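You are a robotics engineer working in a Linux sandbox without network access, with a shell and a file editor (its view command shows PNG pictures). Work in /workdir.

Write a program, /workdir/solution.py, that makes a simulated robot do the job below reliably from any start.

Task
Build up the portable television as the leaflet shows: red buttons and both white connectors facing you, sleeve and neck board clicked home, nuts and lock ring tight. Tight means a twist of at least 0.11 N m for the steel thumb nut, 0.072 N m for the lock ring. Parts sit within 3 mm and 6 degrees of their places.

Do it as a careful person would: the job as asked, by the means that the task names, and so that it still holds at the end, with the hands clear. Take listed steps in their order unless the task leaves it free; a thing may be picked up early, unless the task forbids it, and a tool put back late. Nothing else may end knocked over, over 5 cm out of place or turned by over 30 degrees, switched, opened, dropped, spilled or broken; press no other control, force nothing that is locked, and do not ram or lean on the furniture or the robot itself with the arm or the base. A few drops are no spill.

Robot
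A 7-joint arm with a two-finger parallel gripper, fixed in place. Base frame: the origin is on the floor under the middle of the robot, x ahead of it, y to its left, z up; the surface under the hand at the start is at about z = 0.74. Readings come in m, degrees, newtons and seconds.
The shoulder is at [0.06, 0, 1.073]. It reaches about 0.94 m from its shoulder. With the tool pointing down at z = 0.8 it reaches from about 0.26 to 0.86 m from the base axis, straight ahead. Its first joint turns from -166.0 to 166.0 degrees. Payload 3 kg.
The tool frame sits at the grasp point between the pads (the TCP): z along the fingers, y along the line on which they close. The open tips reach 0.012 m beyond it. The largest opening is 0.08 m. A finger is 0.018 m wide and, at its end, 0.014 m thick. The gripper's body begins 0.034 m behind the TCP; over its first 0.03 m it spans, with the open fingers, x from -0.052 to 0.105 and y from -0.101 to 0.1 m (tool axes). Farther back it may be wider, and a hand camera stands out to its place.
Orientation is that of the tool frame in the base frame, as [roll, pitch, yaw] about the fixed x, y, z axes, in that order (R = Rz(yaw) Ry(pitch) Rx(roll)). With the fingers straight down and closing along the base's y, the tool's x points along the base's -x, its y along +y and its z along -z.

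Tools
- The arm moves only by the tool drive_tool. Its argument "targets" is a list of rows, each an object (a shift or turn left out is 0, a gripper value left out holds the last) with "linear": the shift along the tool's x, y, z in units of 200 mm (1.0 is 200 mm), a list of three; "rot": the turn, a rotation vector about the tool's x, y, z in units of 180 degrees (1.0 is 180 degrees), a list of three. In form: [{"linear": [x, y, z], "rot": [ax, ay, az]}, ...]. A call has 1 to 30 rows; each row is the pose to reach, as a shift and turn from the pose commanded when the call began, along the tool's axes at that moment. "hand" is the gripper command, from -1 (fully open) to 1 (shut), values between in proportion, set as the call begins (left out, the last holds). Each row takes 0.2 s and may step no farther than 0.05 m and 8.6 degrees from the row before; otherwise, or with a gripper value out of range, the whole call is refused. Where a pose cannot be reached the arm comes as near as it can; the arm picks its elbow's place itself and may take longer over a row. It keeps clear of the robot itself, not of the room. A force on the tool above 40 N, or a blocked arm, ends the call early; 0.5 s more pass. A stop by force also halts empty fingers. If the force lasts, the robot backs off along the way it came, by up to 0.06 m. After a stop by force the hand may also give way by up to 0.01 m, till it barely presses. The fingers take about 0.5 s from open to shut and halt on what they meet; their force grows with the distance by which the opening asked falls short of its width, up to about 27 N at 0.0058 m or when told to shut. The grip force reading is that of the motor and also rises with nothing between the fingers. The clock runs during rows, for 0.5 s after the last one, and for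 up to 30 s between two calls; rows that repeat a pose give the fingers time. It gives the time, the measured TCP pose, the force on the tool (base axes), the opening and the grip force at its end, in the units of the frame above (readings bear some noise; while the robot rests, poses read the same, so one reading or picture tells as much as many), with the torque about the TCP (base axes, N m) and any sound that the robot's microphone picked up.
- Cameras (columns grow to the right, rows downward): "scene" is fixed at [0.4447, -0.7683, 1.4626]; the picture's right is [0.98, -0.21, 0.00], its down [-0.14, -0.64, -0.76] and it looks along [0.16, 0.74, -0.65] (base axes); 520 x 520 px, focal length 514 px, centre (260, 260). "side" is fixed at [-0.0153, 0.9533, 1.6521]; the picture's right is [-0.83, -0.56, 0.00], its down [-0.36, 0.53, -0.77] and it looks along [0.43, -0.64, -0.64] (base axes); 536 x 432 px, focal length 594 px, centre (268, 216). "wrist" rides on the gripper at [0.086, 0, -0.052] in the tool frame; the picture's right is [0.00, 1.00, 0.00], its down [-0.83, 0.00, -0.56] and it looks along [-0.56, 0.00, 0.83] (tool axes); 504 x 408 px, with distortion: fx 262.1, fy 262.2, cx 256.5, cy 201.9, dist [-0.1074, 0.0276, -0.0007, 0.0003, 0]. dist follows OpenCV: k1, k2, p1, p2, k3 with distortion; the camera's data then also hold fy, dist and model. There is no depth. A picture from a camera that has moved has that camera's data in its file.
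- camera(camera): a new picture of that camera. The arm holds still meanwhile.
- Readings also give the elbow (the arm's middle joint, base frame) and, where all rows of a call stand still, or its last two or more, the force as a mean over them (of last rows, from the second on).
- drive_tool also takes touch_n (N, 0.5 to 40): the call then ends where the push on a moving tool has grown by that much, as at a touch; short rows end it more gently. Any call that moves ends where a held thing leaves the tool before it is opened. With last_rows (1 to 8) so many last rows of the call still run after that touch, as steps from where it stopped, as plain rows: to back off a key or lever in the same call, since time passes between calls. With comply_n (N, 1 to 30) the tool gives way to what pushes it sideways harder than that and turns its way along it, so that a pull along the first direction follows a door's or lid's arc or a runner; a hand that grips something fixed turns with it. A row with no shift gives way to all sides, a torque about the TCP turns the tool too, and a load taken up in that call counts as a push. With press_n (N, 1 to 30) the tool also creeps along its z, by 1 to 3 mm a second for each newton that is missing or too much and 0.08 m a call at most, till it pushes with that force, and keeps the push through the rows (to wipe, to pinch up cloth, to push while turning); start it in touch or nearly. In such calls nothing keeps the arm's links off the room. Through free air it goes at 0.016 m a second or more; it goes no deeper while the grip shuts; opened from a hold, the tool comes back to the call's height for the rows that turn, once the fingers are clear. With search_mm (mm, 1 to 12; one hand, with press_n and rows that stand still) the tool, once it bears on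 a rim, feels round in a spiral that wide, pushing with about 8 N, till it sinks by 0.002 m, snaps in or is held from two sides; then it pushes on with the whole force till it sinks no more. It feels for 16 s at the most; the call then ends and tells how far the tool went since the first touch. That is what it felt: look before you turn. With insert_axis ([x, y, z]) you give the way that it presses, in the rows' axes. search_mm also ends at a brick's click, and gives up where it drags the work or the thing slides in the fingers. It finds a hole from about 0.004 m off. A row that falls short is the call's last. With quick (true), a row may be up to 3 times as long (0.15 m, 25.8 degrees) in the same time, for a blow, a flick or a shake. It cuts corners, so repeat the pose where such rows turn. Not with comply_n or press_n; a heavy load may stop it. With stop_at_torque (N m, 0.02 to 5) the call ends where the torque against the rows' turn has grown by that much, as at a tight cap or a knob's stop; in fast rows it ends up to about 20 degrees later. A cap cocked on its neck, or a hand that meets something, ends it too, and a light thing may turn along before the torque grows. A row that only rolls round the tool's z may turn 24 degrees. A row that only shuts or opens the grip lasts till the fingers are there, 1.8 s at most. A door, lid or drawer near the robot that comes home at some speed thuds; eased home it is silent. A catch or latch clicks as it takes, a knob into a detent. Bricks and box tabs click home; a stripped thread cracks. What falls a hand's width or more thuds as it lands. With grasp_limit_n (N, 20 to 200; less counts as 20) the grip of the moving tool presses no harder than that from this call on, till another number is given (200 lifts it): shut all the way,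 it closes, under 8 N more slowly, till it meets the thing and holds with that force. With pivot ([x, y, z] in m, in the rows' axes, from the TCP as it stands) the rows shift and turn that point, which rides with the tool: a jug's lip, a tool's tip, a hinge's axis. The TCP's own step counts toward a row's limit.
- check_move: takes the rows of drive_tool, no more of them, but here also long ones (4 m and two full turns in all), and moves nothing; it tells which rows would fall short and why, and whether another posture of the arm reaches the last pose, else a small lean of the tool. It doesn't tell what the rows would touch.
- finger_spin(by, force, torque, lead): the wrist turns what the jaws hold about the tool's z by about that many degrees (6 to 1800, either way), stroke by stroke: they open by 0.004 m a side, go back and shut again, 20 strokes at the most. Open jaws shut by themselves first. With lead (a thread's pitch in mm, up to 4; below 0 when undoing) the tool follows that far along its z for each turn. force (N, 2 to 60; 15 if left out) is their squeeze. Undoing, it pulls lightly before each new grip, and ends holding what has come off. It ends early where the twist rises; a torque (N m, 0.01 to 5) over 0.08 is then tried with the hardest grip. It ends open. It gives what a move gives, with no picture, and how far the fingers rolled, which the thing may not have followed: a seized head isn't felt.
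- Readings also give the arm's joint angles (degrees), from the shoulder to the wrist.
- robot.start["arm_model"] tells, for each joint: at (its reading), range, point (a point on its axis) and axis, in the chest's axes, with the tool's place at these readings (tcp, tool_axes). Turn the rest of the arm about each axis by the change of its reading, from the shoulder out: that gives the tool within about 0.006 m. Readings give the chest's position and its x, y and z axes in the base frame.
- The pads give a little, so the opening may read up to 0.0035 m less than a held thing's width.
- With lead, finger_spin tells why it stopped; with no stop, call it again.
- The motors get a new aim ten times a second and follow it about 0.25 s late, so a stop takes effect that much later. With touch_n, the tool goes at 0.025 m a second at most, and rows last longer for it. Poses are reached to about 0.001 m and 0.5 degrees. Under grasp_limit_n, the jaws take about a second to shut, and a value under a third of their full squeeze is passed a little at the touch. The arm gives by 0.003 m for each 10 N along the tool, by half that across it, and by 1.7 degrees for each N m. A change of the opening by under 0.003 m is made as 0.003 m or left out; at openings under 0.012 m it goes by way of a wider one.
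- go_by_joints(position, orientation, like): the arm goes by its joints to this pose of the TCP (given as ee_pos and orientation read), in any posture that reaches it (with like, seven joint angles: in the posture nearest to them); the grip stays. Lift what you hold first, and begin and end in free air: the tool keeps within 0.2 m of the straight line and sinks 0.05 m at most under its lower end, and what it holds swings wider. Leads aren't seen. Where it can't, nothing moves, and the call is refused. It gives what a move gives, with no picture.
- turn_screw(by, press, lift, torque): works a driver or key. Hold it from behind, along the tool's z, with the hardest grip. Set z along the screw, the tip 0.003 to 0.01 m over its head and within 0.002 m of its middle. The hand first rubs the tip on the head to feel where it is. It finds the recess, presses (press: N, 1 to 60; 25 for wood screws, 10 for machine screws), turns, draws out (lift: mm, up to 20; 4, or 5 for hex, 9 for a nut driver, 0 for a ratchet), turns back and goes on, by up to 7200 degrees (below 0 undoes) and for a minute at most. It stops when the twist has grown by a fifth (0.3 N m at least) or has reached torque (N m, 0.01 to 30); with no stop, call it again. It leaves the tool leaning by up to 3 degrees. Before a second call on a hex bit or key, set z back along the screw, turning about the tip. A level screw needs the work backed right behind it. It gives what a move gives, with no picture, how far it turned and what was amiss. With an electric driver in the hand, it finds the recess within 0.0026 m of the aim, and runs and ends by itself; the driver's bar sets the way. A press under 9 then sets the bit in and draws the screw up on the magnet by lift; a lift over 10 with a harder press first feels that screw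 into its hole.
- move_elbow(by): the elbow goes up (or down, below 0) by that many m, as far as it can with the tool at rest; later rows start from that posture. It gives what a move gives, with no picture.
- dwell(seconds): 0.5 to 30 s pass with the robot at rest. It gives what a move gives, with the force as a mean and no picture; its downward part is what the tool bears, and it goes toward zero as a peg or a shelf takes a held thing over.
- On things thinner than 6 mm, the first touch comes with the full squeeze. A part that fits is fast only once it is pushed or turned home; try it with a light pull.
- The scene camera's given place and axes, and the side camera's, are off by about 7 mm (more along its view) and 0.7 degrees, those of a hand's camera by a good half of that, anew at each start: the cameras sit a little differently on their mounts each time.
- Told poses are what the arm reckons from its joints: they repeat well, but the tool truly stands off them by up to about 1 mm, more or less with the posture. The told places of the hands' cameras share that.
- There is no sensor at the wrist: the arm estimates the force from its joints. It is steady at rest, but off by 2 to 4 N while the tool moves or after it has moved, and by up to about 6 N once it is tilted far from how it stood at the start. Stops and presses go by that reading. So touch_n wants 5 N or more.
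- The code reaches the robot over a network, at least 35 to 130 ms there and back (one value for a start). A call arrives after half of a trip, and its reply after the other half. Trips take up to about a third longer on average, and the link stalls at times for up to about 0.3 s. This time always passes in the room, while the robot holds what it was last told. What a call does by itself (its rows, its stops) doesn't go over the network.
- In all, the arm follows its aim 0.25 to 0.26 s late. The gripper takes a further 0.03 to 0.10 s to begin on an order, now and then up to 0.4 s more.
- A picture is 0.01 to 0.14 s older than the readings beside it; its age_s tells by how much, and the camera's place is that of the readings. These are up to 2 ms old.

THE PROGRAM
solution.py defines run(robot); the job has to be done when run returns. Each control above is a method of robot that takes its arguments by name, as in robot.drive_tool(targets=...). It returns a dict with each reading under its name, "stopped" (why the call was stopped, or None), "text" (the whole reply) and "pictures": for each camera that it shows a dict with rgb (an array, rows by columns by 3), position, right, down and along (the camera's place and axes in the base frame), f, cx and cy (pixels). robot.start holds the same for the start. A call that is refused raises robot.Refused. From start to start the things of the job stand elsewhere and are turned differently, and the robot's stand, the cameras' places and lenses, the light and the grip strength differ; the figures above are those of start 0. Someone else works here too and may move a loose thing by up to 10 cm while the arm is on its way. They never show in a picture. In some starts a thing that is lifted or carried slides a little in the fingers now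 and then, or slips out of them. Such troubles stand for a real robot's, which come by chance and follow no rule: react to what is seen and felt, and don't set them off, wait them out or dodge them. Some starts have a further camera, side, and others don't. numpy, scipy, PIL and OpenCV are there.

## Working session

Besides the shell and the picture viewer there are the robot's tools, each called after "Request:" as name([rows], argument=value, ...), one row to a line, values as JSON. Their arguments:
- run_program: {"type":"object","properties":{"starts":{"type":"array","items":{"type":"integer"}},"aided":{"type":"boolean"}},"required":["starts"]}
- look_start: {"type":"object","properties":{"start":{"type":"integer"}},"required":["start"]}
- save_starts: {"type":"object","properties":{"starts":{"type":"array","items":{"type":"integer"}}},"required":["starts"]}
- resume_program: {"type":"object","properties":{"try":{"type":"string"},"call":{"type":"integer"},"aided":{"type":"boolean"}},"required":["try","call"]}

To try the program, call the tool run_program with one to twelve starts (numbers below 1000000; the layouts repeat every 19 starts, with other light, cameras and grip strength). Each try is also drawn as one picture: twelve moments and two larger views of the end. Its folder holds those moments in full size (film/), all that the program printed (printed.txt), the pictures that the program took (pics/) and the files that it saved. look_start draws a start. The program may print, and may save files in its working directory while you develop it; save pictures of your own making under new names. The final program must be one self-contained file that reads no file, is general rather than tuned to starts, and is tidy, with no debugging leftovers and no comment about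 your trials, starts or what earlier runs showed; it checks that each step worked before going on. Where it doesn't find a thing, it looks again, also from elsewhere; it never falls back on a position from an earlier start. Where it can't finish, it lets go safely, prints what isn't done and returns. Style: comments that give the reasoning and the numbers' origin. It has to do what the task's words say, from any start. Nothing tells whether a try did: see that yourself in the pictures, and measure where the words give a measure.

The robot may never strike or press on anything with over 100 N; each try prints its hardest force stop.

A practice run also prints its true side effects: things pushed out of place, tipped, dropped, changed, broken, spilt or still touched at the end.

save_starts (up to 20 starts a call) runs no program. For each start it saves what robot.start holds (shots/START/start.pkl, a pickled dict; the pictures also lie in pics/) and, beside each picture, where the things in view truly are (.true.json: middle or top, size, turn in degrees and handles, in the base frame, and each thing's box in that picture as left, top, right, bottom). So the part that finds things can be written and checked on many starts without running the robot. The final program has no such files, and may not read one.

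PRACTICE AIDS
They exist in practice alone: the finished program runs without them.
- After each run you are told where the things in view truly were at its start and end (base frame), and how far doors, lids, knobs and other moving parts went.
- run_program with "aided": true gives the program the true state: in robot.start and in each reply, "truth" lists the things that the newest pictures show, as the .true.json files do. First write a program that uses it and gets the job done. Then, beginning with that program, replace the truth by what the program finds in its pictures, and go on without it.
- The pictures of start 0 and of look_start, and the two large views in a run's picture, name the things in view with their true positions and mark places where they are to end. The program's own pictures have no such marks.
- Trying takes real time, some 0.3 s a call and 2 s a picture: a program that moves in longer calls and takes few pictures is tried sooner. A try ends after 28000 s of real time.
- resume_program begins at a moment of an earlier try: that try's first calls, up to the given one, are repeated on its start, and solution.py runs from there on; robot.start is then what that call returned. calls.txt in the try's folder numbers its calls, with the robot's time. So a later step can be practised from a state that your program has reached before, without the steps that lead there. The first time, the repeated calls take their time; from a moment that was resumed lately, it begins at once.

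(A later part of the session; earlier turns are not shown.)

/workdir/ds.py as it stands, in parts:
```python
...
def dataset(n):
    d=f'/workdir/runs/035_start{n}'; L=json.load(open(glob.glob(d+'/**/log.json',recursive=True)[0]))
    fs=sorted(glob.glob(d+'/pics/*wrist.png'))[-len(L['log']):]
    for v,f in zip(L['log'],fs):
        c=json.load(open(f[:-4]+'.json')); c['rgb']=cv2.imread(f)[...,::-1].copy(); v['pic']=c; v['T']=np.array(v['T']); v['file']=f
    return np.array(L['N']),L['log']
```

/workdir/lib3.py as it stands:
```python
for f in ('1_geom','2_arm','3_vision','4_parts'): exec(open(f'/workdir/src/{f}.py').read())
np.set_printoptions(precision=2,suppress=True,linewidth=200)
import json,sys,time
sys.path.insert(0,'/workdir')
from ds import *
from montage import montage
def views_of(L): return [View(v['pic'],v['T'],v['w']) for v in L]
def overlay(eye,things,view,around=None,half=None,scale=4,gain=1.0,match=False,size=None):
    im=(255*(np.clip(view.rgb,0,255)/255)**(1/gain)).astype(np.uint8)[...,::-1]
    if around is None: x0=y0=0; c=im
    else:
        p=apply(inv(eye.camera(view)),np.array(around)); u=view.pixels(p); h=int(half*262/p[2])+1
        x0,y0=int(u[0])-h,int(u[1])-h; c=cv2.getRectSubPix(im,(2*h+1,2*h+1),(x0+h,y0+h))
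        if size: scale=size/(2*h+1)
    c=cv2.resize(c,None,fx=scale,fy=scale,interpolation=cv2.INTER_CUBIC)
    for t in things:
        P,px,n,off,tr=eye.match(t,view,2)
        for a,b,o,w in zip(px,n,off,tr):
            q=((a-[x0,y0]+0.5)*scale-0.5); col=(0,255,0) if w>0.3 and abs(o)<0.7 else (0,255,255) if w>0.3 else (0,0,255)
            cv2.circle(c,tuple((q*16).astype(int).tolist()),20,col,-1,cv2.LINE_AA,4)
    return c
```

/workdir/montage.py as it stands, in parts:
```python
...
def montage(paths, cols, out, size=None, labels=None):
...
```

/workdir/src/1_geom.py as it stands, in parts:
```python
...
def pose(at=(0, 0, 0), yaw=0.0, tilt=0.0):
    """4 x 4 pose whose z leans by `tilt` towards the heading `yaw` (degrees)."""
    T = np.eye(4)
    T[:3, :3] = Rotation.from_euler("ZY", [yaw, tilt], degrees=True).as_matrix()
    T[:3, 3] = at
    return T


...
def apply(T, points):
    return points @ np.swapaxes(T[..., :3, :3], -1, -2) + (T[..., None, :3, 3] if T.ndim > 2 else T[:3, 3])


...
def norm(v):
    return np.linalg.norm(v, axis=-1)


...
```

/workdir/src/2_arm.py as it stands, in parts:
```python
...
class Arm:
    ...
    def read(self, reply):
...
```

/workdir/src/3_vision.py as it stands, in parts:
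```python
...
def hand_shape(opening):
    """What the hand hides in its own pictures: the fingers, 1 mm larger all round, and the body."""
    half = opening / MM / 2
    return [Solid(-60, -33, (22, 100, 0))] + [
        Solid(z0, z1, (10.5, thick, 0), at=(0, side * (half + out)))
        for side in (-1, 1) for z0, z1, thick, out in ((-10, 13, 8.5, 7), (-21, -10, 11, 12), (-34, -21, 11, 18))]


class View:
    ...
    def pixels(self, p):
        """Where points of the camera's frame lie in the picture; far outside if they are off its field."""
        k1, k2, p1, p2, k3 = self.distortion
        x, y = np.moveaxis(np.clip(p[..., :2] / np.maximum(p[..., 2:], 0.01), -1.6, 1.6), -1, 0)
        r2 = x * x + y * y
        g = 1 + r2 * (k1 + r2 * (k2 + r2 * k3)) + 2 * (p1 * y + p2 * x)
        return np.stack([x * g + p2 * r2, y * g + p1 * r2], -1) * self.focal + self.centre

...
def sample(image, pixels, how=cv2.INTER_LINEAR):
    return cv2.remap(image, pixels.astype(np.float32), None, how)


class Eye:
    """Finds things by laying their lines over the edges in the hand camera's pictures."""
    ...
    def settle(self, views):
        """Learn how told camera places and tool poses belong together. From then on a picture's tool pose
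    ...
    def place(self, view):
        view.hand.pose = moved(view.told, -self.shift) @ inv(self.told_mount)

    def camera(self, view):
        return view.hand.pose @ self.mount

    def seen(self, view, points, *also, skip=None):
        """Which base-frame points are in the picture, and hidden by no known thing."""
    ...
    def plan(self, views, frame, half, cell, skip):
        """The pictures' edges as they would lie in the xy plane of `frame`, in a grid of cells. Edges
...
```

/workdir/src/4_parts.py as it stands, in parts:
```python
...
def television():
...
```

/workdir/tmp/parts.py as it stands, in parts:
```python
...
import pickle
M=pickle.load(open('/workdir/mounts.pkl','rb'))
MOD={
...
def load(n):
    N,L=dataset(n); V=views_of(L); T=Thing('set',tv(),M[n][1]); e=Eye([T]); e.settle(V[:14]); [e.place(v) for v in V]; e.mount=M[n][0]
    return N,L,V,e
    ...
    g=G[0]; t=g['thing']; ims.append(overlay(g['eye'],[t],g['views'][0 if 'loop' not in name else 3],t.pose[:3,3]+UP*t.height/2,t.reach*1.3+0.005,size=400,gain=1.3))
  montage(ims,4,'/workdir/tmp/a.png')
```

```bash
cd /workdir; cat > tmp/t2.py <<'E'
__name__='x'; exec(open('/workdir/tmp/det.py').read())
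M=pickle.load(open('/workdir/mounts.pkl','rb')); ims=[]
for n in (201,193,191):
    N,L=dataset(n); V=views_of(L); T=television(); T.pose=M[n][1]; e=Eye([T]); e.settle(V[:10]); [e.place(v) for v in V]; e.mount=M[n][0]
    y,x=np.meshgrid(np.arange(0.75,-0.85,-0.002),np.arange(1.15,0.1,-0.002)); P=np.stack([x,y,0*x+0.74],-1); acc=0; w=1e-9
    for v in V[:14]:
        c=apply(inv(e.camera(v)),P); m=e.seen(v,P.reshape(-1,3)).reshape(x.shape)*(0.4/norm(c))**8
        acc=acc+m[...,None]*sample(v.rgb,v.pixels(c)); w=w+m
    im=(acc/w[...,None]).astype(np.uint8)[...,::-1].copy()
    for k in range(-8,12):
        cv2.putText(im,str(k),(int((0.75-k/10)/0.002),10),0,0.35,(0,255,255)); cv2.putText(im,str(k),(0,int((1.15-k/10)/0.002)),0,0.35,(0,255,255))
        for j in range(-8,12): cv2.circle(im,(int((0.75-k/10)/0.002),int((1.15-j/10)/0.002)),1,(0,255,255),-1)
    ims.append(im)
    E=e.plan(V[:10],pose((0.62,0,TABLE)),(250,200),0.002,None)[...,0].mean(0); xs=0.62+np.arange(-250,251)*0.002
    print(n,[(round(xs[k],3),round(float(E[k]),2)) for k in range(1,500) if E[k]>0.15 and E[k]>=E[max(0,k-5):k+6].max()])
montage(ims[:2],2,'/workdir/tmp/a.png')
for n in range(19):
    s=pickle.load(open(f'/workdir/shots/{n}/start.pkl','rb')); print(np.round(s['ee_pos'],2).tolist(),end=' ')
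print(s.keys(), s['pictures']['wrist'].keys())
E
python3 tmp/t2.py
```

```text
201 [(np.float64(0.162), 0.39), (np.float64(0.2), 0.43), (np.float64(0.222), 0.89), (np.float64(0.468), 0.19), (np.float64(0.51), 0.39), (np.float64(0.614), 0.16), (np.float64(0.724), 0.33), (np.float64(0.742), 0.24), (np.float64(0.828), 0.34), (np.float64(1.026), 0.17), (np.float64(1.058), 0.54)]
193 [(np.float64(0.16), 0.34), (np.float64(0.198), 0.46), (np.float64(0.22), 0.9), (np.float64(0.51), 0.54), (np.float64(0.724), 0.33), (np.float64(0.738), 0.32), (np.float64(0.832), 0.53), (np.float64(1.04), 0.26), (np.float64(1.06), 0.3)]
191 [(np.float64(0.16), 0.39), (np.float64(0.198), 0.43), (np.float64(0.22), 0.89), (np.float64(0.508), 0.58), (np.float64(0.724), 0.36), (np.float64(0.736), 0.35), (np.float64(0.832), 0.52), (np.float64(1.04), 0.35), (np.float64(1.06), 0.42)]
[0.39, 0.14, 1.1] [0.42, -0.02, 1.12] [0.33, -0.36, 1.1] [0.36, 0.42, 1.06] [0.42, 0.33, 1.05] [0.48, -0.11, 1.06] [0.34, -0.37, 1.05] [0.48, -0.04, 1.12] [0.39, 0.29, 1.04] [0.3, -0.37, 1.05] [0.47, 0.13, 1.03] [0.54, -0.03, 1.03] [0.41, 0.26, 1.07] [0.4, -0.1, 1.09] [0.4, 0.04, 1.06] [0.42, 0.07, 1.05] [0.56, -0.06, 1.04] [0.46, -0.16, 1.04] [0.38, -0.01, 1.11] dict_keys(['stopped', 'text', 'time', 'ee_pos', 'orientation', 'wrist_force', 'torque', 'opening', 'grip_force', 'joint angles', 'elbow', 'chest position', 'chest axes', 'pictures', 'arm_model']) dict_keys(['position', 'right', 'down', 'along', 'f', 'cx', 'cy', 'fy', 'dist', 'model', 'age_s', 'rgb'])
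```

View /workdir/tmp/a.png

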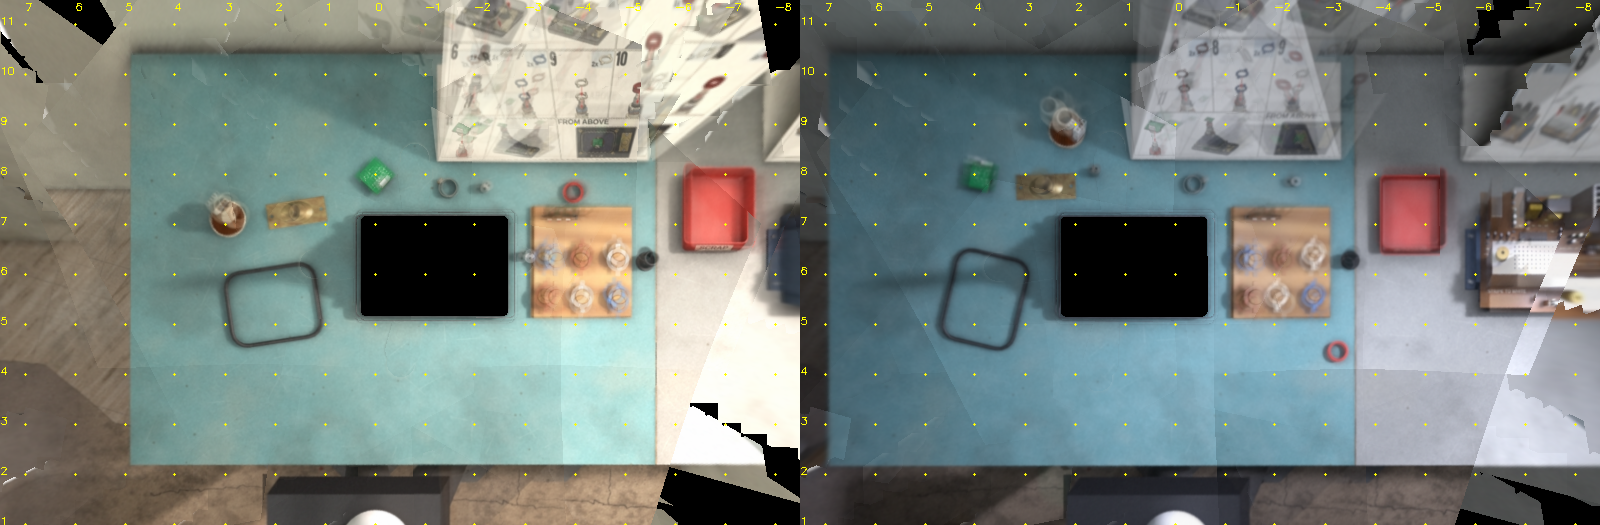

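```bash
cd /workdir; wc -l src/*.py; cat src/1_geom.py
```

```text
  194 src/1_geom.py
  261 src/2_arm.py
  219 src/3_vision.py
   71 src/4_parts.py
   49 src/t_world.py
  794 total
import itertools

import cv2
import numpy as np
from scipy.spatial.transform import Rotation

MM = 0.001
TABLE = 0.74
UP = np.array([0.0, 0.0, 1.0])


class Trouble(Exception):
    """A step did not work."""


# ---------------------------------------------------------------- poses

def pose(at=(0, 0, 0), yaw=0.0, tilt=0.0):
    """4 x 4 pose whose z leans by `tilt` towards the heading `yaw` (degrees)."""
    T = np.eye(4)
    T[:3, :3] = Rotation.from_euler("ZY", [yaw, tilt], degrees=True).as_matrix()
    T[:3, 3] = at
    return T


def tool_pose(at, yaw, tilt=0.0):
    """Fingers down; the hand leans towards `yaw`, its camera is on the opposite, upper side."""
    return pose(at, yaw, tilt) @ np.diag([-1.0, 1, -1, 1])


def moved(T, by):
    T = T.copy()
    T[:3, 3] += by
    return T


def raised(T, by):
    return moved(T, UP * by)


def inv(T):
    return np.linalg.inv(T)


def apply(T, points):
    return points @ np.swapaxes(T[..., :3, :3], -1, -2) + (T[..., None, :3, 3] if T.ndim > 2 else T[:3, 3])


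def twist(x):
    """Pose from a shift (mm) and a rotation vector (degrees)."""
    T = np.eye(4)
    T[:3, :3] = cv2.Rodrigues(np.radians(x[3:6]))[0]
    T[:3, 3] = np.asarray(x[:3]) * MM
    return T


def untwist(T):
    return np.r_[T[:3, 3] / MM, Rotation.from_matrix(T[:3, :3]).as_rotvec(degrees=True)]


def yaw_of(T):
    return np.degrees(np.arctan2(T[1, 0] - T[0, 1], T[0, 0] + T[1, 1]))


def tilt_of(T):
    return np.degrees(np.arccos(np.clip(T[2, 2], -1, 1)))


def wrap(angle, period=360):
    return (angle + period / 2) % period - period / 2


def heading(yaw):
    return np.array([np.cos(np.radians(yaw)), np.sin(np.radians(yaw)), 0.0])


def norm(v):
    return np.linalg.norm(v, axis=-1)


def dot(a, b):
    return (a * b).sum(-1, keepdims=True)


# ---------------------------------------------------------------- shapes

class Solid:
    """An upright body from z0 to z1, all in mm. Its outline is a circle (one radius) or a rounded
    rectangle (half length, half width, corner radius); `top` tapers it, `hole` pierces it.
    `lines` names what shows as a sharp line in pictures: t(op rim), b(ottom rim), s(ides), or of a
    rounded top rim only the f(ar part), which stands against the background."""

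    def __init__(self, z0, z1, size, top=None, hole=None, at=(0, 0), yaw=0, lines="tbs"):
        three = np.ones(3) * MM
        self.z0, self.z1, self.lines = z0 * MM, z1 * MM, lines
        self.low = three * size
        self.high = self.low if top is None else three * top
        self.hole = None if hole is None else three * hole
        self.frame = pose((at[0] * MM, at[1] * MM, 0), yaw)
        self.back = inv(self.frame)
        self.steep = np.cos(np.arctan2(np.abs(self.high - self.low)[:2].max(), self.z1 - self.z0))
        self.radius = max(norm(size[:2] - size[2]) + size[2] for size in (self.low, self.high))
        self.rims = {key: [self.outline(s, z) for s in (size, self.hole) if s is not None]
                     for key, size, z in (("b", self.low, self.z0), ("t", self.high, self.z1))}

    @staticmethod
    def flat_distance(p, size):
        corner = size[..., 2]
        u = np.abs(p[..., :2]) - size[..., :2] + corner[..., None]
        return norm(np.maximum(u, 0)) + np.minimum(u.max(-1), 0) - corner

    def outline(self, size, z):
        """Points round an outline at the height z, each with the outline's direction (n x 2 x 3)."""
        a, b, corner = size
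        pieces = np.cumsum([0] + [np.pi / 2 * corner, 2 * (a - corner), np.pi / 2 * corner, 2 * (b - corner)] * 2)
        count = 2 * int(2 * np.sqrt(pieces[-1] / MM))
        s = (np.arange(count) + 0.5) / count * pieces[-1]
        phi = np.interp(s, pieces, np.pi / 2 * np.array([0, 1, 1, 2, 2, 3, 3, 4, 4]))
        normals = np.c_[np.cos(phi), np.sin(phi), 0 * phi]
        x = np.interp(s, pieces, (a - corner) * np.array([1, 1, -1, -1, -1, -1, 1, 1, 1]))
        y = np.interp(s, pieces, (b - corner) * np.array([1, 1, 1, 1, -1, -1, -1, -1, 1]))
        points = apply(self.frame, np.c_[x, y, z + 0 * x] + corner * normals)
        return np.stack([points, np.cross(UP, normals) @ self.frame[:3, :3].T], 1)

    def edges(self, eye):
        """Its lines as seen from `eye`: the rims, and the sides where the view grazes them."""
        found = [rim for key in "tb" if key in self.lines for rim in self.rims[key]]
        if "f" in self.lines:
            rim = self.rims["t"][0]
            found.append(rim[np.cross(rim[:, 1], eye - rim[:, 0])[:, 2] > 0])
        if "s" in self.lines:
            phi = np.radians(np.arange(1, 360, 2))
            n = np.c_[np.cos(phi), np.sin(phi), 0 * phi]
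            low, high = (np.sign(n) * (size - size[2]) + n * size[2] + UP * z
                         for size, z in ((self.low, self.z0), (self.high, self.z1)))
            facing = dot(np.cross(np.cross(UP, n), high - low), apply(self.back, eye) - low)[:, 0] > 0
            count = int(1.5 * np.sqrt((self.z1 - self.z0) / MM))
            for k in np.flatnonzero(facing != np.roll(facing, 1)):
                a, b = apply(self.frame, np.array([low[k], high[k]]))
                points = np.linspace(a, b, count + 2)[1:-1]
                found.append(np.stack([points, 0 * points + (b - a) / norm(b - a)], 1))
        return found

    def hides(self, points, eye):
        """Which points it hides from `eye`. Lines on its own skin count as seen."""
        p = apply(self.back, points)
        ray = apply(self.back, eye) - p
        first, last = np.clip(np.sort((np.array([self.z0, self.z1]) - p[:, 2:]) / ray[:, 2:]), 0, 1).T
        nearest = np.clip(-dot(p[:, :2], ray[:, :2])[:, 0] / norm(ray[:, :2]) ** 2, first, last)
        hidden = ((last - first) * norm(ray) > 0.1 * MM) & (norm(p[:, :2] + nearest[:, None] * ray[:, :2]) < self.radius)
        if hidden.any():
            s = p[hidden, None] + np.c_[np.linspace(first, last, 5).T, nearest][hidden, :, None] * ray[hidden, None]
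            size = self.low + (s[..., 2:] - self.z0) / (self.z1 - self.z0) * (self.high - self.low)
            inside = self.flat_distance(s, size).min(1) < -0.05 * MM
            hidden[hidden] = inside if self.hole is None else inside & (self.flat_distance(s, self.hole).max(1) > 0.05 * MM)
        return hidden

    def distance(self, points):
        """Signed distance of points (in the frame of the thing) from the surface."""
        p = apply(self.back, points)
        share = np.clip((p[..., 2:] - self.z0) / (self.z1 - self.z0), 0, 1)
        side = self.flat_distance(p, self.low + share * (self.high - self.low)) * self.steep
        if self.hole is not None:
            side = np.maximum(side, -self.flat_distance(p, self.hole))
        end = np.maximum(self.z0 - p[..., 2], p[..., 2] - self.z1)
        return np.hypot(np.maximum(side, 0), np.maximum(end, 0)) + np.minimum(np.maximum(side, end), 0)


class Thing:
    """Solids at a pose (None until it is found). Its origin is the middle of its foot."""

    def __init__(self, name, solids, at=None, period=360, tint=None):
        self.name, self.solids, self.pose, self.period, self.tint = name, solids, at, period, tint
        self.skin = np.concatenate([rims[0][::3, 0] for s in solids for rims in s.rims.values()])
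        self.reach = max(norm(s.frame[:2, 3]) + s.radius for s in solids)
        self.height = max(s.z1 for s in solids)

    def edges(self, eye):
        return np.concatenate([e for s in self.solids for e in s.edges(apply(inv(self.pose), eye))])

    def hides(self, points, eye):
        back = inv(self.pose)
        return np.any([s.hides(apply(back, points), apply(back, eye)) for s in self.solids], axis=0)

    def distance(self, points, far=np.inf):
        """Distance of base-frame points; those clearly beyond `far` are given that value."""
        p = apply(inv(self.pose), points)
        near = (norm(p[..., :2]) < self.reach + far) & (p[..., 2] < self.height + far)
        out = np.broadcast_to(far, near.shape).astype(float)
        if near.any():
            out[near] = np.min([s.distance(p[near]) for s in self.solids], axis=0)
        return out
```

```bash
cd /workdir; cat src/2_arm.py
```

```text
# ---------------------------------------------------------------- the arm

# Link lengths and joint ranges as robot.start["arm_model"] gives them.
SHOULDER = np.array([0.06, 0.0, 1.073])
UPPER, FORE, CRANK, WRIST, TOOL = 0.316, 0.384, 0.0825, 0.088, 0.207
LIMITS = np.array([[-164, 164], [-99, 99], [-164, 164], [6, 174], [-164, 164], [-33, 179], [-209, 119]])


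def turned(v, axis, degrees):
    a = np.radians(degrees)[..., None]
    return v * np.cos(a) + np.cross(axis, v) * np.sin(a)


def angle(a, b, axis):
    return np.degrees(np.arctan2(dot(np.cross(a, b), axis), dot(a, b)))[..., 0]


def forward(q):
    """Tool poses, joint axes and points on these axes, for rows of joint angles."""
    axes = [np.broadcast_to([0.0, 1, 0], (len(q), 3)), np.broadcast_to(UP, (len(q), 3))]
    for k in range(7):
        axes.append(turned(axes[-2], axes[-1], q[:, k]))
    _, _, _, a3, a4, a5, a6, z, y = axes
    elbow = SHOULDER + UPPER * a3 + CRANK * np.cross(a4, a3)
    wrist = elbow + FORE * a5 - CRANK * np.cross(a4, a5)
    flange = wrist + WRIST * np.cross(z, a6)
    T = np.tile(np.eye(4), (len(q), 1, 1))
    T[:, :3] = np.stack([np.cross(y, z), y, z, flange + TOOL * z], -1)
    return T, np.stack(axes[1:8], 1), np.stack([SHOULDER + 0 * z] * 3 + [elbow, wrist, wrist, flange], 1)


def postures(T, step=3.0):
    """Joint angles that reach the tool pose T: closed form for each sampled angle of the last joint."""
    y, z = T[:3, 1], T[:3, 2]
    flange = T[:3, 3] - TOOL * z - SHOULDER
    q7 = wrap(angle(np.cross(flange, z), y, z) + np.arange(-180, 180, step) + 45) - 45
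    a6 = turned(y, z, -q7)
    u = np.cross(z, a6)
    d = flange - WRIST * u
    upper, fore = np.hypot(UPPER, CRANK), np.hypot(FORE, CRANK)
    found = []
    with np.errstate(invalid="ignore"):
        q4 = (np.arctan2(CRANK, UPPER) + np.arctan2(CRANK, FORE)
              + np.arccos((dot(d, d) - upper ** 2 - fore ** 2) / (2 * upper * fore)))
        along = FORE + UPPER * np.cos(q4) + CRANK * np.sin(q4)
        across = CRANK * (np.cos(q4) - 1) - UPPER * np.sin(q4)
        for bend, side in itertools.product((-1, 1), (1, -1)):
            q6 = np.arctan2(dot(d, u), dot(d, z)) + bend * np.arccos(along / np.hypot(dot(d, u), dot(d, z)))
            a5 = np.cos(q6) * z + np.sin(q6) * u
            x5 = (d - along * a5) / across
            a4, a3 = np.cross(a5, x5), np.cos(q4) * a5 - np.sin(q4) * x5
            q1 = np.arctan2(side * a3[:, 1], side * a3[:, 0])
            a2 = np.c_[-np.sin(q1), np.cos(q1), 0 * q1]
            found.append(np.c_[np.degrees(np.c_[q1, side * np.arccos(a3[:, 2])]), angle(a2, a4, a3),
                               np.degrees(q4), angle(a4, a6, a5), np.degrees(q6), q7])
        q = np.concatenate(found)
        return q[in_range(q)]


def in_range(q):
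    return ((q > LIMITS[:, 0] + 2) & (q < LIMITS[:, 1] - 2)).all(-1)


def strain(q):
    """What a posture is worth avoiding, in degrees of travel: a swivelled elbow, a twisted forearm,
    a joint near its end, and a straight wrist, from which small moves swing the arm far."""
    spare = np.minimum(q - LIMITS[:, 0], LIMITS[:, 1] - q).min(1)
    return np.abs(q[:, 2]) + 0.3 * np.abs(q[:, 4]) + 4 * np.maximum(0, 12 - spare) + 2 * np.maximum(0, 20 - q[:, 5])


def between(A, B, step, turn):
    """Poses on the straight way from A to B, at most `step` (m) and `turn` (degrees) apart."""
    x = untwist(inv(A) @ B)
    n = int(max(norm(x[:3]) * MM / step, norm(x[3:]) / turn) - 1e-6) + 1
    return [A @ twist(x * k / n) for k in range(1, n + 1)]


def follow(q, T):
    """Where drive_tool takes the joints for a small step to T: the least change that gets there.
    Also tells which postures did get there."""
    for _ in range(4):
        now, axes, points = forward(q)
        error = np.c_[T[:3, 3] - now[:, :3, 3], np.cross(now[:, :3, :3], T[None, :3, :3], axis=1).sum(2) / 2]
        J = np.concatenate([np.cross(axes, now[:, None, :3, 3] - points), axes], 2)
        step = J @ np.linalg.solve(J.swapaxes(1, 2) @ J + 1e-6 * np.eye(6), error[..., None])
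        q = q + np.degrees(step[..., 0])
    return q, in_range(q) & (norm(error) < 2 * MM)


def hand_balls(opening):
    """Balls (x, y, z, radius in the tool frame) that fill the hand, from the task's figures and its
    outline in the pictures: body, the box on its back, camera and bracket, flange, then the fingers."""
    balls = [(x, y, -44, 10) for x in (-10, 10) for y in np.linspace(-91, 91, 14)]
    balls += [(0, y, z, r) for z, r in ((-62, 25), (-88, 31)) for y in np.linspace(r - 102, 102 - r, 7)]
    balls += [(-42, y, z, 11) for y in (-20, 0, 20) for z in (-65, -86)]
    balls += [(95, 0, -68, 23), (68, 0, -82, 12), (48, 0, -88, 12), (0, -68, -132, 28), (0, 0, -135, 48)]
    half = opening / MM / 2
    balls += [(0, s * (half + y), z, r) for s in (-1, 1) for y, z, r in ((7, 4, 8), (7, -5, 9), (12, -16, 9), (17, -27, 10))]
    return np.array(balls) * MM


def link_balls(axes, points):
    """Balls that fill wrist, forearm and elbow. The forearm joins the wrist from one side,
    where it stands out by 0.13 m."""
    a5, a6, z = axes[:, 4], axes[:, 5], axes[:, 6]
    elbow, wrist, flange = points[:, 3], points[:, 4], points[:, 6]
    balls = [(flange + z * 0.02, 50), (flange - z * 0.03, 52), ((flange + wrist) / 2, 55), (elbow, 90)]
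    balls += [(wrist + (side * a6 - back * a5) * MM, r) for back, side, r in
              ((0, 0, 58), (0, 40, 58), (0, 80, 58), (60, 80, 48), (120, 70, 45), (180, 40, 55), (240, 0, 64), (310, 0, 66))]
    return np.stack([b[0] for b in balls], 1), np.array([b[1] for b in balls]) * MM


class Arm:
    """Moves the hand among the known things and keeps track of what it holds."""

    def __init__(self, robot):
        self.robot = robot
        self.things = []
        self.edge = -1.0        # x of the table's near edge; until it is seen, the table is everywhere
        self.load = None        # the thing in the fingers
        self.grasp = None       # its pose in the tool frame
        self.read(robot.start)
        self.aim = self.pose    # drive_tool's rows count from the commanded pose, not the measured one

    def read(self, reply):
        self.pose = np.eye(4)
        self.pose[:3, :3] = Rotation.from_euler("xyz", reply["orientation"], degrees=True).as_matrix()
        self.pose[:3, 3] = reply["ee_pos"]
        self.q = np.array([reply["joint angles"]], float)
        self.opening, self.force = reply["opening"], np.array(reply["wrist_force"])
        self.text, self.stopped = reply.get("text") or "", reply.get("stopped")
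        if self.load:
            self.load.pose = self.pose @ self.grasp

    # ---- room

    def room(self, centres, radii, skip=()):
        """Least gap between balls (rows x balls x 3) and the things, for each row; 0.05 m is plenty."""
        gap = np.full(centres.shape[:-1], 0.05)
        for thing in self.things:
            if thing.pose is not None and thing is not self.load and thing not in skip:
                gap = np.minimum(gap, thing.distance(centres, radii + 0.05) - radii)
        return gap.min(-1)

    def over_table(self, centres, radii):
        return (np.hypot(np.maximum(self.edge - centres[..., 0], 0), np.maximum(centres[..., 2] - TABLE, 0)) - radii).min(-1)

    def hand_room(self, T, opening, touch=()):
        """Room of the hand at the poses T; its fingers may touch the things in `touch`."""
        balls = hand_balls(opening)
        centres, radii = apply(T, balls[:, :3]), balls[:, 3]
        body, fingers = slice(None, -8), slice(-8, None)
        return np.min([self.room(centres[:, body], radii[body]),
                       self.over_table(centres[:, body], radii[body]),
                       self.room(centres[:, fingers], radii[fingers], touch)], axis=0)

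    def arm_room(self, q):
        centres, radii = link_balls(*forward(q)[1:])
        return np.minimum(self.room(centres, radii), self.over_table(centres, radii))

    def whole_room(self, q):
        T = forward(q)[0]
        gap = np.minimum(self.arm_room(q), self.hand_room(T, self.opening))
        if self.load:
            points = apply(T @ self.grasp, self.load.skin)
            gap = np.min([gap, self.room(points, np.zeros(points.shape[1])), points[..., 2].min(-1) - TABLE], axis=0)
        return gap

    def posture(self, T, *then):
        """The posture at T from which straight moves through `then` keep the links clearest of
        everything, and of equally good ones the plainest and nearest. None if there is none."""
        first = q = postures(T)
        if not len(q):
            return None
        gap, cost, gone = self.arm_room(q), strain(q), np.abs(first - self.q).max(1)
        for A, B in zip((T,) + then, then):
            for step in between(A, B, 0.04, 12):
                (q, reached), last = follow(q, step), q
                gap = np.where(reached, np.minimum(gap, self.arm_room(q)), -1)
                cost, gone = np.maximum(cost, strain(q)), gone + np.abs(q - last)[:, :4].sum(1)
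        cost += 0.3 * gone + ((0.05 - gap) / MM) ** 2 / 10
        best = np.argmin(np.where(gap > 0.008, cost, np.inf))
        return first[best:best + 1] if gap[best] > 0.008 else None

    # ---- moves

    def line(self, *poses, step=0.045, turn=8.0, wait=0, opening=None, **options):
        """Straight moves through the poses, after `wait` rows at rest. True if nothing ended them early."""
        start = self.aim
        path = [start] * wait + [P for A, B in zip((start,) + poses, poses) for P in between(A, B, step, turn)]
        if opening is not None:
            options["hand"] = float(np.clip(1 - opening / 0.04, -1, 1))
        for first in range(0, len(path), 30):
            part = path[first:first + 30]
            rows = [untwist(inv(self.aim) @ P) for P in part]
            self.read(self.robot.drive_tool(
                targets=[{"linear": (x[:3] / 200).tolist(), "rot": (x[3:] / 180).tolist()} for x in rows], **options))
            if "on the row's line" in self.text:
                way = part[-1][:3, 3] - self.aim[:3, 3]
                self.aim = moved(self.aim, way * ((self.pose - self.aim)[:3, 3] @ way) / max(way @ way, 1e-12))
            elif self.stopped or "out of reach" in self.text or "press_n" in options:
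                self.aim = self.pose
            else:
                self.aim = part[-1]
                continue
            return False
        return True

    def fingers(self, opening, **options):
        self.line(wait=1, opening=opening, **options)

    def swing(self, q, T=None):
        """By the joints to the posture q. go_by_joints refuses wide or sagging ways, so these are halved."""
        places = forward(np.linspace(self.q[0], q[0], 9))[0][:, :3, 3]
        if (places[:, 2].min() < places[[0, -1], 2].min() - 0.03
                or norm(places - np.linspace(places[0], places[-1], 9)).max() > 0.15):
            return self.swing((self.q + q) / 2) and self.swing(q, T)
        T = forward(q)[0][0] if T is None else T
        self.read(self.robot.go_by_joints(
            position=T[:3, 3].tolist(), like=q[0].tolist(),
            orientation=Rotation.from_matrix(T[:3, :3]).as_euler("xyz", degrees=True).tolist()))
        self.aim = self.pose if self.stopped else T
        return not self.stopped

    def climb(self, T, q):
        """Poses and postures straight above T, in steps of 0.03 m."""
        stairs = [(T, q)]
        while stairs[-1][0][2, 3] < 1.2:
            T = raised(T, 0.03)
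            q, reached = follow(q, T)
            if not reached[0] or self.arm_room(q)[0] < 0.004:
                break
            stairs.append((T, q))
        return stairs

    def free(self, *postures):
        """Whether the joints can go through these postures. The gap asked for grows from each end
        of the way, since the ends may lie in tight places."""
        path = np.concatenate([np.linspace(a[0], b[0], 25) for a, b in zip(postures, postures[1:])])
        places = forward(path)[0][:, :3, 3]
        gone = np.minimum(norm(places - places[0]), norm(places - places[-1]))
        return (self.whole_room(path) > np.minimum(0.006 + 0.3 * gone, 0.025)).all()

    def travel(self, T, *then):
        """Go to T: up as far as needed, across by the joints, and down. If that is blocked,
        by way of a plain posture high above the table."""
        q = self.posture(T, *then)
        if q is None:
            raise Trouble("a place is out of reach")
        ups, downs = self.climb(self.aim, self.q), self.climb(T, q)
        halfway = (self.q + q)[0] / 2
        plain = np.array([[np.degrees(np.arctan2(*(self.aim + T)[1::-1, 3])), -20, 0, 110, 0, 90, halfway[6]]])
        pairs = sorted(itertools.product(range(len(ups)), range(len(downs))),
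                       key=lambda n: sum(n) + 2 * np.count_nonzero(n) + 0.1 * abs(n[0] - n[1]))
        for via, (i, k) in itertools.product(([], [plain]), pairs):
            (A, qa), (B, qb) = ups[i], downs[k]
            if self.free(qa, *via, qb):
                if (not i or self.line(A)) and all(map(self.swing, via)) and self.swing(qb, B) and (not k or self.line(T)):
                    return
                raise Trouble("a move was stopped")
        raise Trouble("there is no free way")
```

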